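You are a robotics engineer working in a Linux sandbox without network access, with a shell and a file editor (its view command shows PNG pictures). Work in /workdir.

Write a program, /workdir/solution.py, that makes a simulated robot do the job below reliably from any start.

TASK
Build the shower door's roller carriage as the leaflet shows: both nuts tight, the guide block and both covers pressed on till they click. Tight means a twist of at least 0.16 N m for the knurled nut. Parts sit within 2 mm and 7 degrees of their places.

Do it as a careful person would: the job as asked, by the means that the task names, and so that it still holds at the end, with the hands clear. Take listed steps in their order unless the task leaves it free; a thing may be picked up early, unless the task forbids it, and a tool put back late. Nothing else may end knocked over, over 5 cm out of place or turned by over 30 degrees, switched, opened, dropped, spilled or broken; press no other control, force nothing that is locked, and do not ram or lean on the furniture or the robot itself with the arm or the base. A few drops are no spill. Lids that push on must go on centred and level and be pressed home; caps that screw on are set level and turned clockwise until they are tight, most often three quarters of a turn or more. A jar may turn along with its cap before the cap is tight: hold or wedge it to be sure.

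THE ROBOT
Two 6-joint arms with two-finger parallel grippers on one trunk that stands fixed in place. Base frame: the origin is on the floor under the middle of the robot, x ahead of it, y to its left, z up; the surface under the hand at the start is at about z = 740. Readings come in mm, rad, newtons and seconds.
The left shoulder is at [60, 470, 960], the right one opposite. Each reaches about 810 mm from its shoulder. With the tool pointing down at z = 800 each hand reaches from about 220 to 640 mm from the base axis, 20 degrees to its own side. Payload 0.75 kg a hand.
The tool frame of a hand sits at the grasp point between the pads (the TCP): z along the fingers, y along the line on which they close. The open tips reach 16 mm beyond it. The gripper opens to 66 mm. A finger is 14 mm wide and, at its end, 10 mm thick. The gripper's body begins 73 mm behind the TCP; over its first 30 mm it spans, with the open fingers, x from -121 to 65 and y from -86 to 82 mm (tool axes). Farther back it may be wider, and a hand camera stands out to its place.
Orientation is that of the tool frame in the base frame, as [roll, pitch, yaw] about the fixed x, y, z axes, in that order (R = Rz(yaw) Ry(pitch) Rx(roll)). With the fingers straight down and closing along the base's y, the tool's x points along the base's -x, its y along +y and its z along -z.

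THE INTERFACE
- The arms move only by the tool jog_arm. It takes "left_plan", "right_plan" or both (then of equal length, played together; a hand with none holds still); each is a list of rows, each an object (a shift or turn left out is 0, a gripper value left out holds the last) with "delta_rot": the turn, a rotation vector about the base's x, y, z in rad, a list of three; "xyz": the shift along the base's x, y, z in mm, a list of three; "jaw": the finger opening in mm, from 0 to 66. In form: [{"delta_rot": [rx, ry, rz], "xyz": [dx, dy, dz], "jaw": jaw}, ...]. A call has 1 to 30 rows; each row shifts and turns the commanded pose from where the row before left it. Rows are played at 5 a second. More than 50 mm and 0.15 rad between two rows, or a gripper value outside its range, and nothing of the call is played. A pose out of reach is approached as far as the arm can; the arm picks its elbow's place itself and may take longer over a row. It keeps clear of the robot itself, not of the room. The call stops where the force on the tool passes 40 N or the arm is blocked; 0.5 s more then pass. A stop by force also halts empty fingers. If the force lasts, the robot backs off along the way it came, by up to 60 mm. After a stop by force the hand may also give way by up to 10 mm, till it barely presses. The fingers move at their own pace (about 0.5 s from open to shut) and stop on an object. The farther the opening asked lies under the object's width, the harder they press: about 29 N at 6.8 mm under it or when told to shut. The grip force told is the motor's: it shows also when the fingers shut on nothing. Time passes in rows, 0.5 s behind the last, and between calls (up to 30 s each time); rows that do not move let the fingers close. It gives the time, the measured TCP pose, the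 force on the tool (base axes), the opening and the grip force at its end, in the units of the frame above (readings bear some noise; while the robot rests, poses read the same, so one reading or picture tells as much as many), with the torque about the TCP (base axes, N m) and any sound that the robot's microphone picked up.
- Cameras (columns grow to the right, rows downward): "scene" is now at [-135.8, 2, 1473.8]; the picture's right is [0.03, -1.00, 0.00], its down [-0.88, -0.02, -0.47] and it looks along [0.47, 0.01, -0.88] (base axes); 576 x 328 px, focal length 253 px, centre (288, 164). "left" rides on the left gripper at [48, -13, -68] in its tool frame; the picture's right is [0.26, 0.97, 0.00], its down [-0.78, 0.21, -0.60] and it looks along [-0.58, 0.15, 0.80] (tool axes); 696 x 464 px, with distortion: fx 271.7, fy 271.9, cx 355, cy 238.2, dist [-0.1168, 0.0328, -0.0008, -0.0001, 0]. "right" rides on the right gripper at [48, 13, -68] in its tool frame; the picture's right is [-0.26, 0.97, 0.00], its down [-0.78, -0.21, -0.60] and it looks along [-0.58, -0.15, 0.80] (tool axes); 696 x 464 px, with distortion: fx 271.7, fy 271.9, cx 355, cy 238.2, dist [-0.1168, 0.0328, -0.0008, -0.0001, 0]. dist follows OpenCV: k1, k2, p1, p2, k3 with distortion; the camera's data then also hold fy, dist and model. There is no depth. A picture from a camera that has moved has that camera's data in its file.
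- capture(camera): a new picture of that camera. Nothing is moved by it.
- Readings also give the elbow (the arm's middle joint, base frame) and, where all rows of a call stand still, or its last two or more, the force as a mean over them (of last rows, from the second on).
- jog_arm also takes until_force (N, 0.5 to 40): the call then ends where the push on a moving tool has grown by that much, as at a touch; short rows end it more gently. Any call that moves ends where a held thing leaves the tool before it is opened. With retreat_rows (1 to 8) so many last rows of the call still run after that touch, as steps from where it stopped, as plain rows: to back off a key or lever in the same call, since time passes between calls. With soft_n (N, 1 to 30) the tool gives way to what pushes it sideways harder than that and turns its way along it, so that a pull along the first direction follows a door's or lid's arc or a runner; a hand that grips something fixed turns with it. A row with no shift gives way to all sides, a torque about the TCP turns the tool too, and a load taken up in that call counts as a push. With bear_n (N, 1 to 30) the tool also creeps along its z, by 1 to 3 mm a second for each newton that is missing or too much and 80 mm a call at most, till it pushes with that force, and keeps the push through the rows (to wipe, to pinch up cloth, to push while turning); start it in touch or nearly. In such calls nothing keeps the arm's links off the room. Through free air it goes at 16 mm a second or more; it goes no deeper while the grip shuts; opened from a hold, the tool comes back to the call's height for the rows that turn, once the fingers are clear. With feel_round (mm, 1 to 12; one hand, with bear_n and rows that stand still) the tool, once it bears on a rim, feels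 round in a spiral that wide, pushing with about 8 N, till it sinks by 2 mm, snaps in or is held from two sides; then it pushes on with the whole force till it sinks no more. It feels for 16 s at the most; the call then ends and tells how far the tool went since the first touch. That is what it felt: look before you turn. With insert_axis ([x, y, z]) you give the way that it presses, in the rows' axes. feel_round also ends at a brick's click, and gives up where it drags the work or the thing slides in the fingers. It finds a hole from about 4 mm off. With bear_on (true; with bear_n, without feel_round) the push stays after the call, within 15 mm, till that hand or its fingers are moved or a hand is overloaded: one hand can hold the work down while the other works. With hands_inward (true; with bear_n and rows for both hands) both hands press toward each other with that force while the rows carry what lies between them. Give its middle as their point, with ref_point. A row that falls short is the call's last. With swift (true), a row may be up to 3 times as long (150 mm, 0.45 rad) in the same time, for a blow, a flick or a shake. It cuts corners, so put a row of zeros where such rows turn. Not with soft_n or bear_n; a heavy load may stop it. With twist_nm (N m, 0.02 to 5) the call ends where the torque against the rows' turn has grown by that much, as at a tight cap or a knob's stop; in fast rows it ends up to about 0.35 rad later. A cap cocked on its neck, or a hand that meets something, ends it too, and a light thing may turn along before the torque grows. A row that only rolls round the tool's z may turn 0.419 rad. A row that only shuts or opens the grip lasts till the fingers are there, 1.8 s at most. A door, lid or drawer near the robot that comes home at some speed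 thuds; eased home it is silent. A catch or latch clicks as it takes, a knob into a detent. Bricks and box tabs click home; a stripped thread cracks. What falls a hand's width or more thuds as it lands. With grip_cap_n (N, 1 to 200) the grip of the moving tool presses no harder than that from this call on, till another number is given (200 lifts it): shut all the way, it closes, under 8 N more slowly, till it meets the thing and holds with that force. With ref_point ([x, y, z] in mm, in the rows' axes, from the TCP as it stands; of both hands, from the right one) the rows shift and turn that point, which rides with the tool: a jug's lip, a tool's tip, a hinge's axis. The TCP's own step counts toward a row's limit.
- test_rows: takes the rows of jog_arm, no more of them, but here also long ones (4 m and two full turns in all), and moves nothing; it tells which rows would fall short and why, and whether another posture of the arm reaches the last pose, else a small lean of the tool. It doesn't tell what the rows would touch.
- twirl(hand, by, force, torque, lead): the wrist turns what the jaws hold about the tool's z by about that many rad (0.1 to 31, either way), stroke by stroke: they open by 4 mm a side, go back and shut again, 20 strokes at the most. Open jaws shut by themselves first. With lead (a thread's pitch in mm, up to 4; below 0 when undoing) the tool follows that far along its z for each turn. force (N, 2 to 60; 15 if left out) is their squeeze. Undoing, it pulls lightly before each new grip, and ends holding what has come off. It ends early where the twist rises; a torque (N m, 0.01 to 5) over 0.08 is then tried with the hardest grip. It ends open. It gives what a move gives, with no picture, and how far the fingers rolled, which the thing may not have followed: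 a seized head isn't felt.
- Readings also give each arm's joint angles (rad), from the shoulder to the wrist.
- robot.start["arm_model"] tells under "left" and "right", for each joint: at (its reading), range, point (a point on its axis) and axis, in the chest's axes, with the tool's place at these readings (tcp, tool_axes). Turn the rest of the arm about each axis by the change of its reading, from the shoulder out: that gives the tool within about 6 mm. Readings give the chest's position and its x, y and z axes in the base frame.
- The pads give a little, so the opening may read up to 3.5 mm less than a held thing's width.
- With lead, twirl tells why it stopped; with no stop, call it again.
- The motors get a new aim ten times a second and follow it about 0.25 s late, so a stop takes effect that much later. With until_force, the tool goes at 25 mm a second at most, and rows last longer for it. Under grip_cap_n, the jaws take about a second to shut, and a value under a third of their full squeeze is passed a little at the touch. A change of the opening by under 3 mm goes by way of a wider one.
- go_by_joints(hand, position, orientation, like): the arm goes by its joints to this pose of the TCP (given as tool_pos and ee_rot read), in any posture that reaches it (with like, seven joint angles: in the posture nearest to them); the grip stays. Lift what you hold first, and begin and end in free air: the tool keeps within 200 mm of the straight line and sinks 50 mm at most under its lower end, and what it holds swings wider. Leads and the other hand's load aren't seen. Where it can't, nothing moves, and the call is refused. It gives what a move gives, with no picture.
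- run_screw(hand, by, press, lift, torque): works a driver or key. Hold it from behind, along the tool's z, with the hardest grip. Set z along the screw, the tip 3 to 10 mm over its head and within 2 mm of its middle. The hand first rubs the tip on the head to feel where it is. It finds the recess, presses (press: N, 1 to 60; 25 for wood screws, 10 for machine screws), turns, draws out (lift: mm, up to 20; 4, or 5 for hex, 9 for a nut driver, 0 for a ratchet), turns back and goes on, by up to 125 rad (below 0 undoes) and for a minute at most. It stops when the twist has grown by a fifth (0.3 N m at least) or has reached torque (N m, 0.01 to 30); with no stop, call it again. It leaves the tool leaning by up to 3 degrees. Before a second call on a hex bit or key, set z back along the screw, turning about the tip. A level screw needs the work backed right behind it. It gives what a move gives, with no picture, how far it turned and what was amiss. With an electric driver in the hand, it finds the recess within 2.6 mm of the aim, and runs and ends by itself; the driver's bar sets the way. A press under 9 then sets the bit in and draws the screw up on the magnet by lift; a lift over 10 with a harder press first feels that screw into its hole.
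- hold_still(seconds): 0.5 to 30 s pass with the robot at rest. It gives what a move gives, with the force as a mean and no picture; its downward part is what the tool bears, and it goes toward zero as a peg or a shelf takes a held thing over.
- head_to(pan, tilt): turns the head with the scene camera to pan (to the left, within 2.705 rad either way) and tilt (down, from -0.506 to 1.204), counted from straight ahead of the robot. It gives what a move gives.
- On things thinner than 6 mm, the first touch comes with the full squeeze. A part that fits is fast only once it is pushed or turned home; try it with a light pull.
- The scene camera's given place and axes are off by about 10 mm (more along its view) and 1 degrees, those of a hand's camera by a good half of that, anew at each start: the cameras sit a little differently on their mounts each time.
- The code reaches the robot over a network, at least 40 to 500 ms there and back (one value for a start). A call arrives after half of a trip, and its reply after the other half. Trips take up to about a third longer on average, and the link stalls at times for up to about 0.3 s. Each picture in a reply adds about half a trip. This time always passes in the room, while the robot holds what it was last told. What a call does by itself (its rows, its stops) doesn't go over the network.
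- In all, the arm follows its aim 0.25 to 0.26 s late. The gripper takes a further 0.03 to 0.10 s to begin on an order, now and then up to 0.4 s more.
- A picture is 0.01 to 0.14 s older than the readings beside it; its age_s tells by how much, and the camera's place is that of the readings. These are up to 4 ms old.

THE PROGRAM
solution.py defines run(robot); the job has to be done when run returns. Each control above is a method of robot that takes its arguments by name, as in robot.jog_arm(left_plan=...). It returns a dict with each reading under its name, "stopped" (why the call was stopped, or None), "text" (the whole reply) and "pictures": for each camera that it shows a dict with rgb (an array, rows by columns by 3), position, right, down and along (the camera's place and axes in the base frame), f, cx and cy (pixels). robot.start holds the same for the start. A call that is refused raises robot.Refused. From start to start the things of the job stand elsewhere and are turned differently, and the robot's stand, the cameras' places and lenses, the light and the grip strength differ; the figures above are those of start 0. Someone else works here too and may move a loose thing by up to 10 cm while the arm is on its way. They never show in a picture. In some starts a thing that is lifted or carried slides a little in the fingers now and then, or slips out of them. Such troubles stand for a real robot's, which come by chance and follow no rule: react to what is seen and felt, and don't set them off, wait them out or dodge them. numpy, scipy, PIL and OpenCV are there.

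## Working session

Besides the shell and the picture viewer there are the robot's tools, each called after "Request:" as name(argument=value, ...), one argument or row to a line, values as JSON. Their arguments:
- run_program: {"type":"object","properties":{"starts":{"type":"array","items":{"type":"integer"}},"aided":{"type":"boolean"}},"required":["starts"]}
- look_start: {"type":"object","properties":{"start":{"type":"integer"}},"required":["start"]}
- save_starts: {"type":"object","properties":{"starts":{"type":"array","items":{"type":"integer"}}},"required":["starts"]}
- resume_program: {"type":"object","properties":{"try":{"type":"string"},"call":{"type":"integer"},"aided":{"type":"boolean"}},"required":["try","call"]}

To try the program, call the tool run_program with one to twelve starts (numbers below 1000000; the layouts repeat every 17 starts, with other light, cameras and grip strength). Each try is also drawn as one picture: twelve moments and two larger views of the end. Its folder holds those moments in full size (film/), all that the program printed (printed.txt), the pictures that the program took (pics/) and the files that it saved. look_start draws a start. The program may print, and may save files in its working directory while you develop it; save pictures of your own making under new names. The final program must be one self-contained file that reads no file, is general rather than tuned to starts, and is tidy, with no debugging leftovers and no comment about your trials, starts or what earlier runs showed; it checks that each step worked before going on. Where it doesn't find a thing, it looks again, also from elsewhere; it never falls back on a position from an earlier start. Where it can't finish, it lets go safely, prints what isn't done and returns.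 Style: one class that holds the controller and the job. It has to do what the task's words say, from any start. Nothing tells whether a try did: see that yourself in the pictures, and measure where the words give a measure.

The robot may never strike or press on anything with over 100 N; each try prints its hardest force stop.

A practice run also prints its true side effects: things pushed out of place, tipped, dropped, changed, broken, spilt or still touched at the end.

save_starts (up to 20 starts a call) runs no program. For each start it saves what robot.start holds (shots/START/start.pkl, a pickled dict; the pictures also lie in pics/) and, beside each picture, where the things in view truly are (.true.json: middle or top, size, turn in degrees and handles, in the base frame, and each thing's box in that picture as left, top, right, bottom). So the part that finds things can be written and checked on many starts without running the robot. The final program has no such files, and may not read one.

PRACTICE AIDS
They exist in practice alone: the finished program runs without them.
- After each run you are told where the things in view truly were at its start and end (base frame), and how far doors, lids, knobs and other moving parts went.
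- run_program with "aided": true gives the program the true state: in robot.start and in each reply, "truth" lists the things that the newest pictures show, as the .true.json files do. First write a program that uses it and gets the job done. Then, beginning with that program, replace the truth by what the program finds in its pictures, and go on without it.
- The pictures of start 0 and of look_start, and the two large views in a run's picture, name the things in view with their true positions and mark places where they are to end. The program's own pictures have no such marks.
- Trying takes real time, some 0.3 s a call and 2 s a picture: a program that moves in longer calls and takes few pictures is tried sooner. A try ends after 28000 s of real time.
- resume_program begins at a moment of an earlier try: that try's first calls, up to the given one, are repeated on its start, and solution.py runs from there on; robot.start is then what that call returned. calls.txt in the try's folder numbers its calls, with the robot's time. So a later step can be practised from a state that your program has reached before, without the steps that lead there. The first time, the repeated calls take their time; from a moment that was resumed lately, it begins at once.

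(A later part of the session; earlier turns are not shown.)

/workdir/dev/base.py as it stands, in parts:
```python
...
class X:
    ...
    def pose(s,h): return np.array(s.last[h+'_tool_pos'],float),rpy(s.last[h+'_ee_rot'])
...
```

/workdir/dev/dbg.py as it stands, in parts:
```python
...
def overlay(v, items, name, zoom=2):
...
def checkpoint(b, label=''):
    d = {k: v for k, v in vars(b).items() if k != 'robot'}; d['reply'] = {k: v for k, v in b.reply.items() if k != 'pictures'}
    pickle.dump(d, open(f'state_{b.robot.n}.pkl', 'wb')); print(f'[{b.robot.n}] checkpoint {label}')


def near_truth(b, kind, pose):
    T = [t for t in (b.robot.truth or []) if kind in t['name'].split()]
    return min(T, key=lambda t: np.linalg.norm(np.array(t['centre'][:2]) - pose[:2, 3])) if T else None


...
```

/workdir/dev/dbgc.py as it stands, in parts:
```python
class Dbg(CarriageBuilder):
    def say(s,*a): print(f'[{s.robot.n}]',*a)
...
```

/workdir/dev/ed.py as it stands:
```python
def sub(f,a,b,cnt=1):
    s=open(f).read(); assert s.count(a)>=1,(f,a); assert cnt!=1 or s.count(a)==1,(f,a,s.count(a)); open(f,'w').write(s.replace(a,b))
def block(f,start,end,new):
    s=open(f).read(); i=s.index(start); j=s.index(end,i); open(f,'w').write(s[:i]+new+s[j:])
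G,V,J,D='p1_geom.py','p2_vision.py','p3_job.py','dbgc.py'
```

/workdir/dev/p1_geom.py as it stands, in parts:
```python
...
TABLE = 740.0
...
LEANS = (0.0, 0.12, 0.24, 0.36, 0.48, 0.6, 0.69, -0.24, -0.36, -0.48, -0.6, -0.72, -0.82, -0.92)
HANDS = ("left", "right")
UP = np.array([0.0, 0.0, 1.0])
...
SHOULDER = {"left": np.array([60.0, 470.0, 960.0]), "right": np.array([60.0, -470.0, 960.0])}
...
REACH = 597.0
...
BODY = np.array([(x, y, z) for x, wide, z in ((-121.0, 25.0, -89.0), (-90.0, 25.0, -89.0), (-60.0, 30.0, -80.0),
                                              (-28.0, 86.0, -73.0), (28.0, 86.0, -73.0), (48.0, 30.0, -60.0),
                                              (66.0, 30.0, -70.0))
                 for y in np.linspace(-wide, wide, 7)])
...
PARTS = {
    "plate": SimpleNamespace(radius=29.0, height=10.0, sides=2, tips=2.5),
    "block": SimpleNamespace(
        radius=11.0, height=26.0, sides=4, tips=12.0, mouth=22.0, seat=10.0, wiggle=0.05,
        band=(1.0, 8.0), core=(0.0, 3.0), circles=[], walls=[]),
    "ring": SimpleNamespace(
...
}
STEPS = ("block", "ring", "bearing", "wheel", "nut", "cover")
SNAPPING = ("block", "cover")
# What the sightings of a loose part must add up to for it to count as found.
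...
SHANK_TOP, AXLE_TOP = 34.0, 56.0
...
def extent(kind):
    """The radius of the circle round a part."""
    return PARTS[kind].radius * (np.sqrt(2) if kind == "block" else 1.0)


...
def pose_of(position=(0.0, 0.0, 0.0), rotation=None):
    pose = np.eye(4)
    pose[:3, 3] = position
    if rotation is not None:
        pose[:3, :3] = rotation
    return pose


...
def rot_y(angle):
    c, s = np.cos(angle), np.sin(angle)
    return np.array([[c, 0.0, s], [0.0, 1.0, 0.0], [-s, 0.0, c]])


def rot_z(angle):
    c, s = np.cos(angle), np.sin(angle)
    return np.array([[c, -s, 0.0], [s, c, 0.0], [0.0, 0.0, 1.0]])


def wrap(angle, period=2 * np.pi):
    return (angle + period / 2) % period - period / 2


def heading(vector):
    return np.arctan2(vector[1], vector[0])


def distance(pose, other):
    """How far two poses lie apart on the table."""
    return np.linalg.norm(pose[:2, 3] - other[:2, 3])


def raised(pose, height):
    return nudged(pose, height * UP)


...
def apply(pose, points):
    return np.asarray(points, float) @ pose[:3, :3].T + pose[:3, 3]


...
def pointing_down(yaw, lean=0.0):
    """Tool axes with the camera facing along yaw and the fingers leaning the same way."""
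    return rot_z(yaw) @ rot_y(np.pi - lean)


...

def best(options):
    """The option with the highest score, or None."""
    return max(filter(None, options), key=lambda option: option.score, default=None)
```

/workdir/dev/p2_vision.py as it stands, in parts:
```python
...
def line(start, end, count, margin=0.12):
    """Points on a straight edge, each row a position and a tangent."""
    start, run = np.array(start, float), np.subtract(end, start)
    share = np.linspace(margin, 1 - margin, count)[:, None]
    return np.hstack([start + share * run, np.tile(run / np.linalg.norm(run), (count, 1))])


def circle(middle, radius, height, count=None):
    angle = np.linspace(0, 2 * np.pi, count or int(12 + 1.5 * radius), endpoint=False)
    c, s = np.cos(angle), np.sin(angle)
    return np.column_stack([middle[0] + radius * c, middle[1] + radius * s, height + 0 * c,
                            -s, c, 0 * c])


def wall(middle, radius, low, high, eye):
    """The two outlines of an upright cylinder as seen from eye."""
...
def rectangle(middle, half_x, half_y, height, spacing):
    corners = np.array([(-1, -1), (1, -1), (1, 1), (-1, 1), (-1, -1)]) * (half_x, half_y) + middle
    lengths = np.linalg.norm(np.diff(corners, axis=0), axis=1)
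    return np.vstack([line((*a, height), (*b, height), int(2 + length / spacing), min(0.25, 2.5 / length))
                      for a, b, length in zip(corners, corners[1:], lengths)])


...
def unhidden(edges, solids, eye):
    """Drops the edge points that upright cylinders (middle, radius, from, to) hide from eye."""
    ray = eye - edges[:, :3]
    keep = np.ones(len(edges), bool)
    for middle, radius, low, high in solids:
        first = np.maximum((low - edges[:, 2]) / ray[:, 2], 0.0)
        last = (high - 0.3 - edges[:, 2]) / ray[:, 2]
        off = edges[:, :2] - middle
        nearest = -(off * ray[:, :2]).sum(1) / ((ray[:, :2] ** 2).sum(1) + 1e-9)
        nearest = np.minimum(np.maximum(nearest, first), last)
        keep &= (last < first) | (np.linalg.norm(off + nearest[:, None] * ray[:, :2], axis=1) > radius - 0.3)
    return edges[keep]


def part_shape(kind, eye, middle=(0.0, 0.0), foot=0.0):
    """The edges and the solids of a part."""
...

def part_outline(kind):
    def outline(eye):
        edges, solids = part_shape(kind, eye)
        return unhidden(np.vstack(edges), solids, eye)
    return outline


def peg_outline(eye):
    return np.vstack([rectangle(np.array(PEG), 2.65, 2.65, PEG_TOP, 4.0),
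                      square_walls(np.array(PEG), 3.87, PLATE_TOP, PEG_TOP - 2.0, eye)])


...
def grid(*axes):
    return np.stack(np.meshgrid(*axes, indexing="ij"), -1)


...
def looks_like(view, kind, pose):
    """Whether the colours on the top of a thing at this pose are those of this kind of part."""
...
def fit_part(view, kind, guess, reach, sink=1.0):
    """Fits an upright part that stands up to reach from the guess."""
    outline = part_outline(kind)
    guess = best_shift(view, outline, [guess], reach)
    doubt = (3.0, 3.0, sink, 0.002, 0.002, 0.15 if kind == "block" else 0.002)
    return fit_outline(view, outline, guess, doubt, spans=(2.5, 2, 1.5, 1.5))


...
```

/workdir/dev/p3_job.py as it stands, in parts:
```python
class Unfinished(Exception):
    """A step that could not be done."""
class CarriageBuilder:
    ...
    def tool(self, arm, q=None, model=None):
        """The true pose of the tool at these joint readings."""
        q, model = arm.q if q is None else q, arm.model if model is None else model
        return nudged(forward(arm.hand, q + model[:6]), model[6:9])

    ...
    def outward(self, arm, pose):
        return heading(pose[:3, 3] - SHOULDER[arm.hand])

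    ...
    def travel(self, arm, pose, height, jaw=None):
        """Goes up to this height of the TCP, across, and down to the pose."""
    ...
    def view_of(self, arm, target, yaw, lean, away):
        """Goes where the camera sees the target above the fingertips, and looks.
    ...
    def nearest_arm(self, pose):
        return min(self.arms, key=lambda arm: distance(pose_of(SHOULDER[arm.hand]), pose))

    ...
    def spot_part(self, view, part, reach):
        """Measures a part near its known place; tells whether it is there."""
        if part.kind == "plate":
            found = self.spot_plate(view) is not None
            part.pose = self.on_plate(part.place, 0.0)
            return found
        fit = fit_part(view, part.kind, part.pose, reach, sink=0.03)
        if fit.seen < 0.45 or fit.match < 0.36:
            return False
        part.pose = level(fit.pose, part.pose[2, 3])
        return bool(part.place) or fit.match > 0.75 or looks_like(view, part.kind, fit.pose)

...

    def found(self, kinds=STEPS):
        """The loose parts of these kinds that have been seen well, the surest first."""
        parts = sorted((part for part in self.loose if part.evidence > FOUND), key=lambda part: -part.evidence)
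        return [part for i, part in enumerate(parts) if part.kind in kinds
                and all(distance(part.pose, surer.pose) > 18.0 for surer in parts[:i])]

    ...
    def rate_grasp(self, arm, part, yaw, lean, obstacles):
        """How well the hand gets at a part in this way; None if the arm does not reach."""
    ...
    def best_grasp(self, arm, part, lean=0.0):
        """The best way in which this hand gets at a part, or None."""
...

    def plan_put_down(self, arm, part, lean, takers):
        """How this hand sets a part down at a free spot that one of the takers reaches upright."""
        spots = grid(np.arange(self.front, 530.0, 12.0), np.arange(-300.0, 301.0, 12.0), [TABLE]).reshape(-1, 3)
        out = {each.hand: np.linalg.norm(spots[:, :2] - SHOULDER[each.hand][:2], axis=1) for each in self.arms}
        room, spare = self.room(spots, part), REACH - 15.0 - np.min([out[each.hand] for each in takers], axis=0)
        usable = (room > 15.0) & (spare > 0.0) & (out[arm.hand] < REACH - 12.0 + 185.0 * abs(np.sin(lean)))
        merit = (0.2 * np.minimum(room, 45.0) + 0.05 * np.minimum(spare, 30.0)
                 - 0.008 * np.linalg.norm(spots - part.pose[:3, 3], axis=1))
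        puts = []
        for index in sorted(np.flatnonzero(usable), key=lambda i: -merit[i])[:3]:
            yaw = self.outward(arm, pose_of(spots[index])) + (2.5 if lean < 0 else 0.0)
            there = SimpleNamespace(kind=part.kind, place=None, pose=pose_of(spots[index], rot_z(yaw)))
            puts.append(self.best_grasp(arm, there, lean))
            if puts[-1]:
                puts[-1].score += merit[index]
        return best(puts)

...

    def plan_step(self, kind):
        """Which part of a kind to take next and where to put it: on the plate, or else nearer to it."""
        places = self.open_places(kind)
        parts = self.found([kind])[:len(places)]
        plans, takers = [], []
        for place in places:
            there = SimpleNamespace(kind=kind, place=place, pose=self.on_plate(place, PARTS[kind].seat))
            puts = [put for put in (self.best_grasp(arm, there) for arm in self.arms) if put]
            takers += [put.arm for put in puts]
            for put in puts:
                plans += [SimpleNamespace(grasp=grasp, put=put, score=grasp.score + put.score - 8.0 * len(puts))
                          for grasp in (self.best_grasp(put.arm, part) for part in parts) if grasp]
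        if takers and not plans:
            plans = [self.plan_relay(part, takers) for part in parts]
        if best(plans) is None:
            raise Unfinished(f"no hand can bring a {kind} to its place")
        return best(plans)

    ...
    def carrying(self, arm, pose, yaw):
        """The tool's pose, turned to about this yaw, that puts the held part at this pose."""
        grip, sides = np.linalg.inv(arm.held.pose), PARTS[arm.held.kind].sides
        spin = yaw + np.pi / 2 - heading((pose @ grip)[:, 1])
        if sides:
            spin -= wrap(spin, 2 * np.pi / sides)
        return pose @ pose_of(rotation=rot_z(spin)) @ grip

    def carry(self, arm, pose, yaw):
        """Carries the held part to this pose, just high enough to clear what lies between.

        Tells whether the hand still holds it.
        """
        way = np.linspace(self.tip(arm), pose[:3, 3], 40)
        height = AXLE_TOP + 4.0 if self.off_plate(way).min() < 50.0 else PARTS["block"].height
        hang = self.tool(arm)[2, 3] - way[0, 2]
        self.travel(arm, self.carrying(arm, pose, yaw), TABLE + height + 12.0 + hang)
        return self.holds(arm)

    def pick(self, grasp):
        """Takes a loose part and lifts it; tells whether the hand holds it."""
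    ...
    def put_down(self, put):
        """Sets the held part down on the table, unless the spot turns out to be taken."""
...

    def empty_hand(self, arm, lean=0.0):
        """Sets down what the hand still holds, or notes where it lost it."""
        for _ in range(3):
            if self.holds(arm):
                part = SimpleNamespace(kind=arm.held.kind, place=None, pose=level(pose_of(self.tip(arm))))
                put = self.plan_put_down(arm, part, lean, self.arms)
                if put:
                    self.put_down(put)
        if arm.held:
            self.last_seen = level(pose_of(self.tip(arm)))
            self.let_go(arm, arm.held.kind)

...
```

View /tmp/a.png

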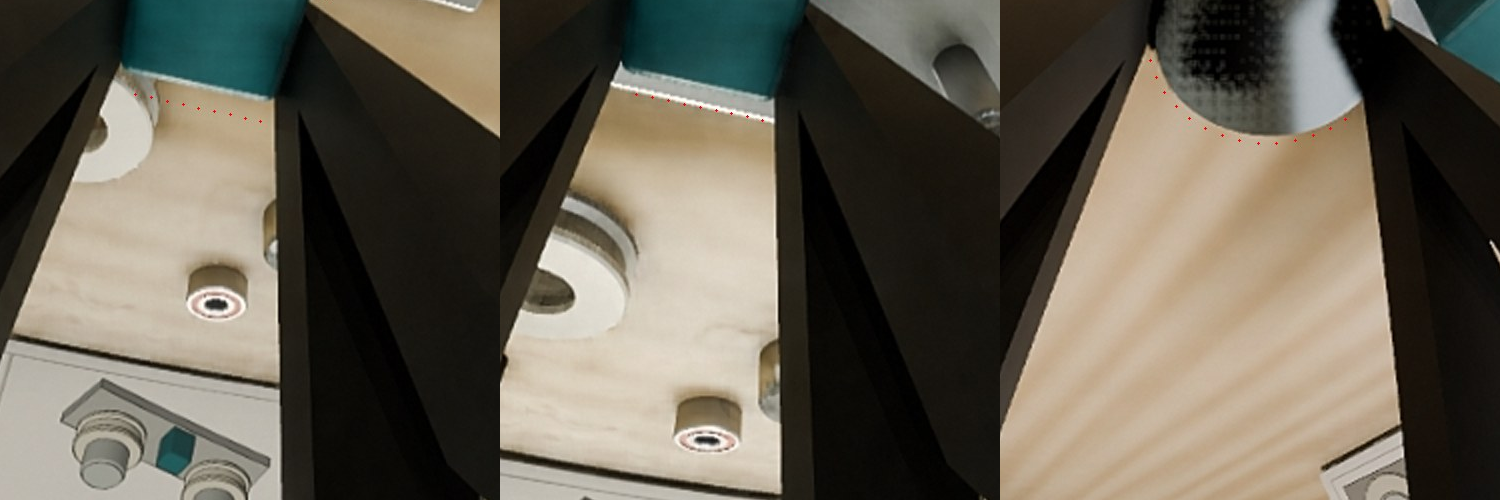

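```bash
cd /workdir/dev; mkdir -p bak; cp p1_geom.py p2_vision.py p3_job.py bak/; python3 - <<'EOF'
from ed import *
sub(G,'''STEPS = ("block", "ring", "bearing", "wheel", "nut", "cover")
''','''# What more shows of a round part that has toppled: its drums (radius, from, to) and the circles
# (radius, height) on its underside.
UNDERSIDES = {
    "ring": ([(9.7, 0.0, 10.0)], [(5.5, 0.0)]),
    "bearing": ([(14.4, 0.0, 14.0)], [(12.25, 0.0), (9.05, 0.0), (5.67, 0.0)]),
    "wheel": ([(27.8, 0.0, 18.0)], [(14.6, 0.0)]),
    "nut": ([(13.5, 4.0, 14.0), (8.0, 0.0, 4.0)], [(4.03, 0.0)]),
    "cover": ([(17.5, 0.0, 20.0)], [(15.0, 0.0)]),
}
STEPS = ("block", "ring", "bearing", "wheel", "nut", "cover")
REVERSIBLE = ("ring", "bearing")
''')
sub(G,'''    return PARTS[kind].radius * (np.sqrt(2) if kind == "block" else 1.0)
''','''    return PARTS[kind].radius * (np.sqrt(2) if PARTS[kind].sides else 1.0)
''')
sub(G,'''def best(options):''','''def postures(kind):
    """The ways in which a part can rest on the table, each a quarter turn from the one before."""
    return (kind, f"lying {kind}", f"upturned {kind}")[:2 if kind in REVERSIBLE else 3]


def upright_kind(posture):
    return posture.split()[-1]


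def toppled(posture):
    """A toppled part, described like an upright one; lie is the part's own pose in that frame."""
    part, lying = PARTS[upright_kind(posture)], posture.startswith("lying")
    height = 2 * part.radius if lying else part.height
    lie = raised(pose_of(rotation=rot_y(np.pi / 2 if lying else np.pi)), height / 2)
    return SimpleNamespace(radius=part.radius, height=height, sides=2 if lying else part.sides,
                           tips=max(2.2, height / 2 - 9.0), lie=lie @ pose_of(-part.height / 2 * UP))


PARTS.update({posture: toppled(posture) for kind in STEPS for posture in postures(kind)[1:]})


def best(options):''')
sub(V,'''        first = np.maximum((low - edges[:, 2]) / ray[:, 2], 0.0)
        last = (high - 0.3 - edges[:, 2]) / ray[:, 2]
''','''        first, last = np.sort((np.array([[low + 0.3], [high - 0.3]]) - edges[:, 2]) / (ray[:, 2] + 1e-9), axis=0)
        first = np.maximum(first, 0.0)
''')
block(V,"def part_outline(","def peg_outline(",'''def block_edges(eye):
    """The edges of the block and of its socket that show from eye, wherever that is."""
    block = PARTS["block"]
    half, middle = np.array([block.radius, block.radius, block.height / 2]) - 0.3, block.height / 2 * UP
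    edges = [rectangle(np.zeros(2), 4.6, 4.6, 0.0, 2.0)] if eye[2] < 0.0 else []
    for along, sides in product(np.eye(3), product((-1, 1), repeat=2)):
        out = np.insert(np.array(sides, float), along.argmax(), 0.0)
        if np.any(out * (eye - middle) > half):
            edges.append(line(middle + (out - along) * half, middle + (out + along) * half, 9))
    return np.vstack(edges)


def round_edges(kind, eye):
    """The edges of a round part that show from eye, wherever that is."""
    (drums, circles), middle = UNDERSIDES[kind], np.zeros(2)
    circles = circles + PARTS[kind].circles[1:2 if kind == "ring" else None]
    circles += [(radius, height) for radius, *ends in drums for height in ends]
    edges = [circle(middle, *each) for each in circles] + [wall(middle, *drum, eye) for drum in drums]
    return unhidden(np.vstack(edges), [(middle, *drum) for drum in drums], eye)


def part_outline(posture):
    kind = upright_kind(posture)

    def outline(eye):
        if posture == kind:
            edges, solids = part_shape(kind, eye)
            return unhidden(np.vstack(edges), solids, eye)
        lie = PARTS[posture].lie
        eye = apply(np.linalg.inv(lie), eye)
        edges = block_edges(eye) if kind == "block" else round_edges(kind, eye)
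        return np.hstack([apply(lie, edges[:, :3]), edges[:, 3:] @ lie[:3, :3].T])
    return outline


''')
sub(V,'0.15 if kind == "block" else 0.002)','0.15 if PARTS[kind].sides else 0.002)')
sub(J,"    def found(self, kinds=STEPS):","    def found(self, kinds=PARTS):")
sub(J,"        return bool(part.place) or fit.match > 0.75 or looks_like(view, part.kind, fit.pose)","        return bool(part.place) or part.kind not in STEPS or fit.match > 0.75 or looks_like(view, part.kind, fit.pose)")
sub(J,'''        hang = self.tool(arm)[2, 3] - way[0, 2]
        self.travel(arm, self.carrying(arm, pose, yaw), TABLE + height + 12.0 + hang)
''','''        ends = self.tool(arm), self.carrying(arm, pose, yaw)
        hang = max(ends[0][2, 3] - way[0, 2], ends[1][2, 3] - pose[2, 3])
        height = max(height + hang, AXLE_TOP + 4.0 - min((BODY @ end[2, :3]).min() for end in ends))
        self.travel(arm, ends[1], TABLE + height + 12.0)
''')
sub(J,'''    def plan_step(self, kind):''','''    def plan_turn_over(self, part, posture):
        """How to give a toppled part the next posture by leaning the hand from one side to the other.

        What the hand's turn lacks of a quarter turn, the part tips by itself when let go.
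        """
        there = SimpleNamespace(kind=posture, place=None, pose=part.pose)
        lying, obstacles, plans = PARTS[part.kind].sides == 2, self.obstacles(part), []
        for arm, lean in product(self.arms, (lean for lean in LEANS if lean > -0.55)):
            yaw = heading(part.pose[:, 0])
            ways = ([(self.rate_grasp(arm, part, yaw + np.pi, lean, obstacles), -1),
                     (self.rate_grasp(arm, part, yaw, lean, obstacles), 1)] if lying
                    else [(self.best_grasp(arm, part, lean), -1)])
            for grasp, sense in ways:
                end = np.clip(lean + sense * np.pi / 2, *TURN_OVER)
                put = grasp and grasp.gap > 0.5 and self.plan_put_down(arm, there, end, self.arms, part)
                if put:
                    lack = np.pi / 2 - abs(end - lean)
                    plans.append(SimpleNamespace(grasp=grasp, put=put, lack=lack,
                                                 score=grasp.score + put.score - 40.0 * lack ** 2))
        if not plans:
            raise Unfinished(f"no hand gets at the {part.kind}")
        return best(plans)

    def plan_step(self, kind):''')
block(J,"    def plan_put_down(","        usable = (",'''    def plan_put_down(self, arm, part, lean, takers, ignore=None):
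        """How this hand sets a part down at a free spot that one of the takers reaches upright."""
        spots = grid(np.arange(self.front, 530.0, 12.0), np.arange(-300.0, 301.0, 12.0), [TABLE]).reshape(-1, 3)
        out = {each.hand: np.linalg.norm(spots[:, :2] - SHOULDER[each.hand][:2], axis=1) for each in self.arms}
        reach = REACH - (115.0 if PARTS[part.kind].sides == 2 else 15.0)
        room, spare = self.room(spots, ignore or part), reach - np.min([out[each.hand] for each in takers], axis=0)
''')
sub(J,'''    def empty_hand(self''','''    def turn_over(self, plan):
        """Sets the held part down with the hand leaning the other way."""
        held, old, new = plan.put.arm.held, PARTS[plan.grasp.part.kind], PARTS[plan.put.part.kind]
        middle = pose_of(apply(held.pose, old.height / 2 * UP), pointing_down(0.0, plan.put.lean).T)
        drop = (new.height * np.cos(plan.lack) + old.height * np.sin(plan.lack)) / 2
        held.kind, held.pose = plan.put.part.kind, middle @ pose_of(-drop * UP)
        self.put_down(plan.put)

    def empty_hand(self''')
sub(G,'HANDS = ("left", "right")','TURN_OVER = (-0.85, 0.65)\nHANDS = ("left", "right")')
EOF
cat > e11.py <<'EOF'
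def main(b):
    for kind in KINDS:
        part=min(b.found([kind]),key=lambda p:distance(p.pose,pose_of(SHOULDER[b.nearest_arm(p.pose).hand])))
        for posture in postures(kind)[1:]:
            if posture.startswith('upturned'): part.pose=part.pose@pose_of(rotation=rot_z(0))
            try: plan=b.plan_turn_over(part,posture)
            except Unfinished as e: b.say(e); break
            g,u=plan.grasp,plan.put
            b.say('TURN',part.kind,'->',posture,g.arm.hand,g.part.pose[:2,3],'yaw %.2f lean %.2f gap %.1f'%(wrap(g.yaw-b.outward(g.arm,g.part.pose)),g.lean,g.gap),u.part.pose[:2,3],'yaw %.2f lean %.2f gap %.1f lack %.2f'%(wrap(u.yaw-b.outward(u.arm,u.part.pose)),u.lean,u.gap,plan.lack))
            if not b.pick(g): b.say('pick failed'); b.empty_hand(g.arm); break
            b.turn_over(plan); b.empty_hand(g.arm,u.lean)
            part=u.part
            # after this turn the old foot points the way the fingers do
            if posture.startswith('lying'): part.pose=part.pose@pose_of(rotation=rot_z(np.pi))   # x = foot side, so that the next turn upturns it
            b.robot.tag=f'{posture}|{part.pose[0,3]:.1f}|{part.pose[1,3]:.1f}|{heading(part.pose[:,0]):.3f}'
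            for yaw,away in ((-1.7,160),(0,160),(1.7,160),(0.5,230)):
                v=b.view_of(g.arm,part.pose,yaw,0.0,away); overlay(v,[(part_outline(posture),part.pose,(0,0,255))],f'v{b.robot.n}_top')
            b.robot.tag=''
            b.say('truth',near_truth(b,kind,part.pose),part.pose[:2,3]); checkpoint(b)
KINDS=STEPS
EOF
ls ../runs/023_start12/state_* | head -20; grep -m1 checkpoint ../runs/023_start12/printed.txt
```

```text
../runs/023_start12/state_109.pkl
../runs/023_start12/state_135.pkl
../runs/023_start12/state_157.pkl
../runs/023_start12/state_177.pkl
../runs/023_start12/state_198.pkl
../runs/023_start12/state_218.pkl
../runs/023_start12/state_238.pkl
../runs/023_start12/state_361.pkl
../runs/023_start12/state_478.pkl
../runs/023_start12/state_503.pkl
../runs/023_start12/state_53.pkl
../runs/023_start12/state_73.pkl
../runs/023_start12/state_93.pkl
[53] checkpoint ==== block t=113.4
```

```bash
cd /workdir; ls; ls dev dev/bak; wc -l dev/p*.py; ls runs | tail -30
```

```text
dev
pics
runs
shots
solution.py
start0
dev:
ba.pkl
ba.py
bak
base.py
dbg.py
dbgc.py
e1.py
e10.py
e11.py
e2.py
e3.py
e4.py
e5.py
e6.py
e7.py
e8.py
e9.py
ed.py
errs.py
finger.pkl
fitfinger.py
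fitfinger2.py
fitplate.py
full.py
kfit.py
kin.py
mk.py
mkviews.py
off.py
p1_geom.py
p1_old.txt
p2_vision.py
p3_job.py
p3_old.txt
pnp.pkl
pnp.py
slides.py
t1.py
t10.py
t11.py
t12.py
t13.py
t14.py
t15.py
t16.py
t17.py
t18.py
t19.py
t2.py
t3.py
t4.py
t5.py
t6.py
t7.py
t8.py
t9.py
tr.py
tw.py
vis.py

dev/bak:
p1_geom.py
p2_vision.py
p3_job.py
  282 dev/p1_geom.py
  408 dev/p2_vision.py
 1057 dev/p3_job.py
   48 dev/pnp.py
 1795 total
010_start10
011_start10
012_start10
013_start10
014_start0
015_start0
016_start0
017_start0
018_start0
019_start0
020_start0
021_start0
021_start1
021_start10
021_start3
021_start5
021_start8
022_start0
023_start11
023_start12
023_start13
023_start14
023_start15
023_start16
023_start2
023_start4
023_start6
023_start7
023_start8
023_start9
```

```bash
cd /workdir/dev; cat p1_geom.py
```

```text
"""Builds the shower door's roller carriage with two soft arms and their hand cameras.

Lengths are in mm and angles in rad. A pose is a 4 x 4 matrix. The arms are calibrated
against the plate and the parts, and every grasp and fit is measured anew from close by.
"""
from functools import lru_cache
from itertools import islice, product
from types import SimpleNamespace

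import cv2
import numpy as np
from scipy.spatial.transform import Rotation

TABLE = 740.0
WORK_AREA = ((140.0, 720.0), (-520.0, 520.0))
# Where a hand looks at its half of the table: x, y and lean.
SURVEY = ((290.0, 320.0, -0.2), (385.0, 320.0, 0.0), (505.0, 320.0, 0.22),
          (505.0, 110.0, 0.22), (385.0, 100.0, 0.0), (290.0, 100.0, -0.2))
CRUISE = 830.0
LEANS = (0.0, 0.12, 0.24, 0.36, 0.48, 0.6, 0.69, -0.24, -0.36, -0.48, -0.6, -0.72, -0.82, -0.92)
TURN_OVER = (-0.85, 0.65)
HANDS = ("left", "right")
UP = np.array([0.0, 0.0, 1.0])

# The arms, and the front, underside and top of the slab they stand on.
SLAB_FRONT, SLAB_LOW, SLAB_TOP = 180.0, 770.0, 834.0
SHOULDER = {"left": np.array([60.0, 470.0, 960.0]), "right": np.array([60.0, -470.0, 960.0])}
UPPER_ARM = np.array([60.0, 0.0, 300.0])
FOREARM = 300.0
WRIST_TO_TCP = 199.8
REACH = 597.0
CAMERA_AT = np.array([47.5, 12.5, -68.0])
CAMERA_TURN = np.radians([14.85, 36.65])
STIFFNESS = np.array([75.0, 100.0, 150.0, 10.0, 12.0, 3.0])
# How far a joint's command leads the joint against friction, and on average against weight.
FRICTION = np.array([0.003, 0.020, 0.007, 0.003, 0.004, 0.004])
SAG = np.array([-0.001, -0.022, -0.005, 0.0, 0.001, -0.001])
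JOINT_STEP = np.array([0.0006, 0.0012, 0.0015, 0.002, 0.002, 0.005])

# How far off the arm's model may be: joint zeros, the arm's stand, the camera's shift and turn.
MODEL_DOUBT = np.array([0.02, 0.02, 0.025, 0.05, 0.05, 0.05] + [3.0] * 3 + [0.4] * 3 + [0.004] * 3)

# A finger in the tool frame, with y counted from its pad.
OPEN = 66.0
TIP = 16.0
PAD_MIDDLE = 3.0
FINGER_EDGES = np.array([[14.17, 14.19, -12.0], [8.98, 0.3, 16.44], [-0.97, -0.07, 15.56],
                         [-23.33, 6.17, -45.0]])
FINGER_HULLS = (
    np.array([[9.7, -0.6, 17.0], [-1.6, -0.6, 16.3], [15.3, 14.8, -11.5], [18.0, 21.0, -25.0],
              [-28.0, 6.0, -55.0], [-36.0, 9.0, -72.0], [20.0, 25.0, -60.0], [24.0, 3.0, -40.0]]),
    np.array([[17.0, 18.0, -21.0], [20.0, 30.0, -26.0], [22.0, 36.0, -34.0], [20.0, 42.0, -52.0],
              [-12.0, 52.0, -72.0], [-30.0, 9.0, -72.0], [22.0, 5.0, -32.0], [15.0, 5.0, -60.0]]))

FINGER_END = np.array([(x, y, z) for x in (-5.0, 10.0) for y, z in ((0.0, 16.0), (8.0, 16.0), (13.0, -5.0))])
BODY = np.array([(x, y, z) for x, wide, z in ((-121.0, 25.0, -89.0), (-90.0, 25.0, -89.0), (-60.0, 30.0, -80.0),
                                              (-28.0, 86.0, -73.0), (28.0, 86.0, -73.0), (48.0, 30.0, -60.0),
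                                              (66.0, 30.0, -70.0))
                 for y in np.linspace(-wide, wide, 7)])

# The parts: radius and height; how many flat sides they have; how high above their foot the
# fingertips end; the foot's height where it meets its post and where it is home; how far it
# may be turned to and fro there; two rings (radii) on the top whose colours tell it from the
# others; and the circles (radius, height) and walls (radius, from, to) that show as edges.
PARTS = {
    "plate": SimpleNamespace(radius=29.0, height=10.0, sides=2, tips=2.5),
    "block": SimpleNamespace(
        radius=11.0, height=26.0, sides=4, tips=12.0, mouth=22.0, seat=10.0, wiggle=0.05,
        band=(1.0, 8.0), core=(0.0, 3.0), circles=[], walls=[]),
    "ring": SimpleNamespace(
        radius=9.6, height=10.0, sides=0, tips=2.2, mouth=56.0, seat=10.0, wiggle=0.25,
        band=(6.7, 8.6), core=(0.0, 4.0),
        circles=[(9.7, 10.0), (5.5, 10.0), (9.7, 0.0)], walls=[(9.7, 0.0, 10.0)]),
    "bearing": SimpleNamespace(
        radius=14.5, height=14.0, sides=0, tips=3.5, mouth=56.0, seat=20.0, wiggle=0.25,
        band=(10.2, 11.2), core=(6.8, 8.0),
        circles=[(14.35, 14.0), (12.25, 14.0), (9.05, 14.0), (5.67, 14.0)], walls=[(14.5, 0.0, 14.0)]),
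    "wheel": SimpleNamespace(
        radius=27.8, height=18.0, sides=0, tips=1.8, mouth=34.0, seat=18.0, wiggle=0.25,
        band=(14.0, 25.0), core=(0.0, 10.0), circles=[(27.8, 18.0), (12.0, 18.0)], walls=[]),
    "nut": SimpleNamespace(
        radius=13.5, height=14.0, sides=0, tips=4.5, mouth=56.0, seat=34.0, wiggle=0.25,
        band=(6.0, 12.0), core=(0.0, 2.5), circles=[(13.5, 14.0), (4.03, 14.0)], walls=[(13.5, 4.0, 14.0)]),
    "cover": SimpleNamespace(
        radius=17.5, height=21.0, sides=0, tips=9.0, mouth=48.0, seat=38.5, wiggle=0.0,
        band=(2.0, 14.0), core=(0.0, 3.0), circles=[(16.35, 20.0)], walls=[(17.5, 0.0, 19.0)]),
}
# What more shows of a round part that has toppled: its drums (radius, from, to) and the circles
# (radius, height) on its underside.
UNDERSIDES = {
    "ring": ([(9.7, 0.0, 10.0)], [(5.5, 0.0)]),
    "bearing": ([(14.4, 0.0, 14.0)], [(12.25, 0.0), (9.05, 0.0), (5.67, 0.0)]),
    "wheel": ([(27.8, 0.0, 18.0)], [(14.6, 0.0)]),
    "nut": ([(13.5, 4.0, 14.0), (8.0, 0.0, 4.0)], [(4.03, 0.0)]),
    "cover": ([(17.5, 0.0, 20.0)], [(15.0, 0.0)]),
}
STEPS = ("block", "ring", "bearing", "wheel", "nut", "cover")
REVERSIBLE = ("ring", "bearing")
SNAPPING = ("block", "cover")
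# What the sightings of a loose part must add up to for it to count as found.
FOUND = 0.35

# The nut: where its thread takes, the pitch, the fingertips' height and the wrist's angles in a
# stroke, and the twist (N m, with the joint's friction) of a nut that runs, is tight, or very tight.
THREAD_TOP, PITCH = 42.0, 1.25
STROKE_TIPS, STROKE = 41.5, (-2.75, 2.2)
TWIST_RUNNING, TWIST_TIGHT, TWIST_FIRM = 0.14, 0.22, 0.33

# The plate, in a frame under its middle with x along its length.
PLATE_HALF = (85.0, 29.0)
PLATE_TOP = 10.0
AXLES = ((-52.0, 0.0), (52.0, 0.0))
SHANK_TOP, AXLE_TOP = 34.0, 56.0
PEG, PEG_TOP = (0.0, -16.9), 22.0


# ---------------------------------------------------------------- poses and kinematics

def extent(kind):
    """The radius of the circle round a part."""
    return PARTS[kind].radius * (np.sqrt(2) if PARTS[kind].sides else 1.0)


def places_for(kind):
    return (PEG,) if kind == "block" else AXLES


def pose_of(position=(0.0, 0.0, 0.0), rotation=None):
    pose = np.eye(4)
    pose[:3, 3] = position
    if rotation is not None:
        pose[:3, :3] = rotation
    return pose


def turn(vector):
    return Rotation.from_rotvec(vector).as_matrix()


def rot_y(angle):
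    c, s = np.cos(angle), np.sin(angle)
    return np.array([[c, 0.0, s], [0.0, 1.0, 0.0], [-s, 0.0, c]])


def rot_z(angle):
    c, s = np.cos(angle), np.sin(angle)
    return np.array([[c, -s, 0.0], [s, c, 0.0], [0.0, 0.0, 1.0]])


def wrap(angle, period=2 * np.pi):
    return (angle + period / 2) % period - period / 2


def heading(vector):
    return np.arctan2(vector[1], vector[0])


def distance(pose, other):
    """How far two poses lie apart on the table."""
    return np.linalg.norm(pose[:2, 3] - other[:2, 3])


def raised(pose, height):
    return nudged(pose, height * UP)


def level(pose, height=TABLE):
    """The pose set upright at this height."""
    return pose_of((*pose[:2, 3], height), rot_z(heading(pose[:, 0])))


def apply(pose, points):
    return np.asarray(points, float) @ pose[:3, :3].T + pose[:3, 3]


def nudged(pose, step):
    """The pose shifted by step[:3] and turned about its own origin by step[3:], if given."""
    rotation = pose[:3, :3] if len(step) == 3 else turn(step[3:]) @ pose[:3, :3]
    return pose_of(pose[:3, 3] + step[:3], rotation)


def drawn_back(tool, height):
    """The tool's pose drawn back along its fingers until it is this much higher."""
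    return nudged(tool, tool[:3, 2] * height / tool[2, 2])


def difference(pose, origin):
    """The step that nudges origin to pose."""
    rotation = Rotation.from_matrix(pose[:3, :3] @ origin[:3, :3].T)
    return np.r_[pose[:3, 3] - origin[:3, 3], rotation.as_rotvec()]


def pointing_down(yaw, lean=0.0):
    """Tool axes with the camera facing along yaw and the fingers leaning the same way."""
    return rot_z(yaw) @ rot_y(np.pi - lean)


def forward(hand, q):
    upper = rot_z(q[0]) @ rot_y(q[1])
    fore = upper @ rot_y(q[2])
    tool = fore @ rot_z(q[3]) @ rot_y(q[4]) @ rot_z(q[5])
    reach = upper @ UPPER_ARM + FOREARM * fore[:, 2] + WRIST_TO_TCP * tool[:, 2]
    return pose_of(SHOULDER[hand] + reach, tool)


def wrist_of(hand, pose):
    return pose[:3, 3] - WRIST_TO_TCP * pose[:3, 2] - SHOULDER[hand]


def inverse(hand, pose):
    wrist = wrist_of(hand, pose)
    upper, kink = np.linalg.norm(UPPER_ARM), np.arctan2(UPPER_ARM[0], UPPER_ARM[2])
    cosine = (wrist @ wrist - upper ** 2 - FOREARM ** 2) / (2 * upper * FOREARM)
    bend = np.arccos(np.clip(cosine, -1.0, 1.0))
    lift = (np.arctan2(np.hypot(*wrist[:2]), wrist[2])
            - np.arctan2(FOREARM * np.sin(bend), upper + FOREARM * np.cos(bend)))
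    rest = (rot_z(heading(wrist)) @ rot_y(lift + bend)).T @ pose[:3, :3]
    return np.array([heading(wrist), lift - kink, bend + kink, heading(rest[:, 2]),
                     np.arccos(rest[2, 2]), np.arctan2(rest[2, 1], -rest[2, 0])])


def jacobian(hand, q):
    here = forward(hand, q)
    return np.column_stack([difference(forward(hand, q + step), here) / 1e-5
                            for step in 1e-5 * np.eye(6)])


def drawn_mount(hand):
    """Where the hand's camera is meant to sit in the tool frame."""
    side = -1 if hand == "left" else 1
    axes = rot_z(np.pi / 2 + side * CAMERA_TURN[0]) @ turn((-CAMERA_TURN[1], 0.0, 0.0))
    return pose_of(CAMERA_AT * (1, side, 1), axes)


def gap_for(kind):
    """How far the fingers open to go round a part."""
    return min(OPEN, 2 * PARTS[kind].radius + 16.0)


def grasp_pose(kind, pose, yaw, lean):
    """The tool's pose when it holds a part that stands at this pose."""
    axes = pointing_down(yaw, lean)
    tips = PARTS[kind].tips + 5.0 * abs(np.sin(lean))
    return pose_of(pose[:3, 3] + tips * UP - axes @ (PAD_MIDDLE, 0.0, TIP), axes)


def between_pads(pose):
    """A part's pose in the tool frame once the pads have centred it and squared it up."""
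    up = pose[:3, 2] * (1, 0, 1) / np.hypot(pose[0, 2], pose[2, 2])
    axes = np.column_stack([np.cross((0.0, 1.0, 0.0), up), (0.0, 1.0, 0.0), up])
    return pose_of(pose[:3, 3] * (1, 0, 1), axes)


def off_slab(points):
    """The least gap between these points and the slab."""
    return np.max([points[:, 0] - SLAB_FRONT, SLAB_LOW - points[:, 2], points[:, 2] - SLAB_TOP], axis=0).min()


def postures(kind):
    """The ways in which a part can rest on the table, each a quarter turn from the one before."""
    return (kind, f"lying {kind}", f"upturned {kind}")[:2 if kind in REVERSIBLE else 3]


def upright_kind(posture):
    return posture.split()[-1]


def toppled(posture):
    """A toppled part, described like an upright one; lie is the part's own pose in that frame."""
    part, lying = PARTS[upright_kind(posture)], posture.startswith("lying")
    height = 2 * part.radius if lying else part.height
    lie = raised(pose_of(rotation=rot_y(np.pi / 2 if lying else np.pi)), height / 2)
    return SimpleNamespace(radius=part.radius, height=height, sides=2 if lying else part.sides,
                           tips=max(2.2, height / 2 - 9.0), lie=lie @ pose_of(-part.height / 2 * UP))


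PARTS.update({posture: toppled(posture) for kind in STEPS for posture in postures(kind)[1:]})


def best(options):
    """The option with the highest score, or None."""
    return max(filter(None, options), key=lambda option: option.score, default=None)
```

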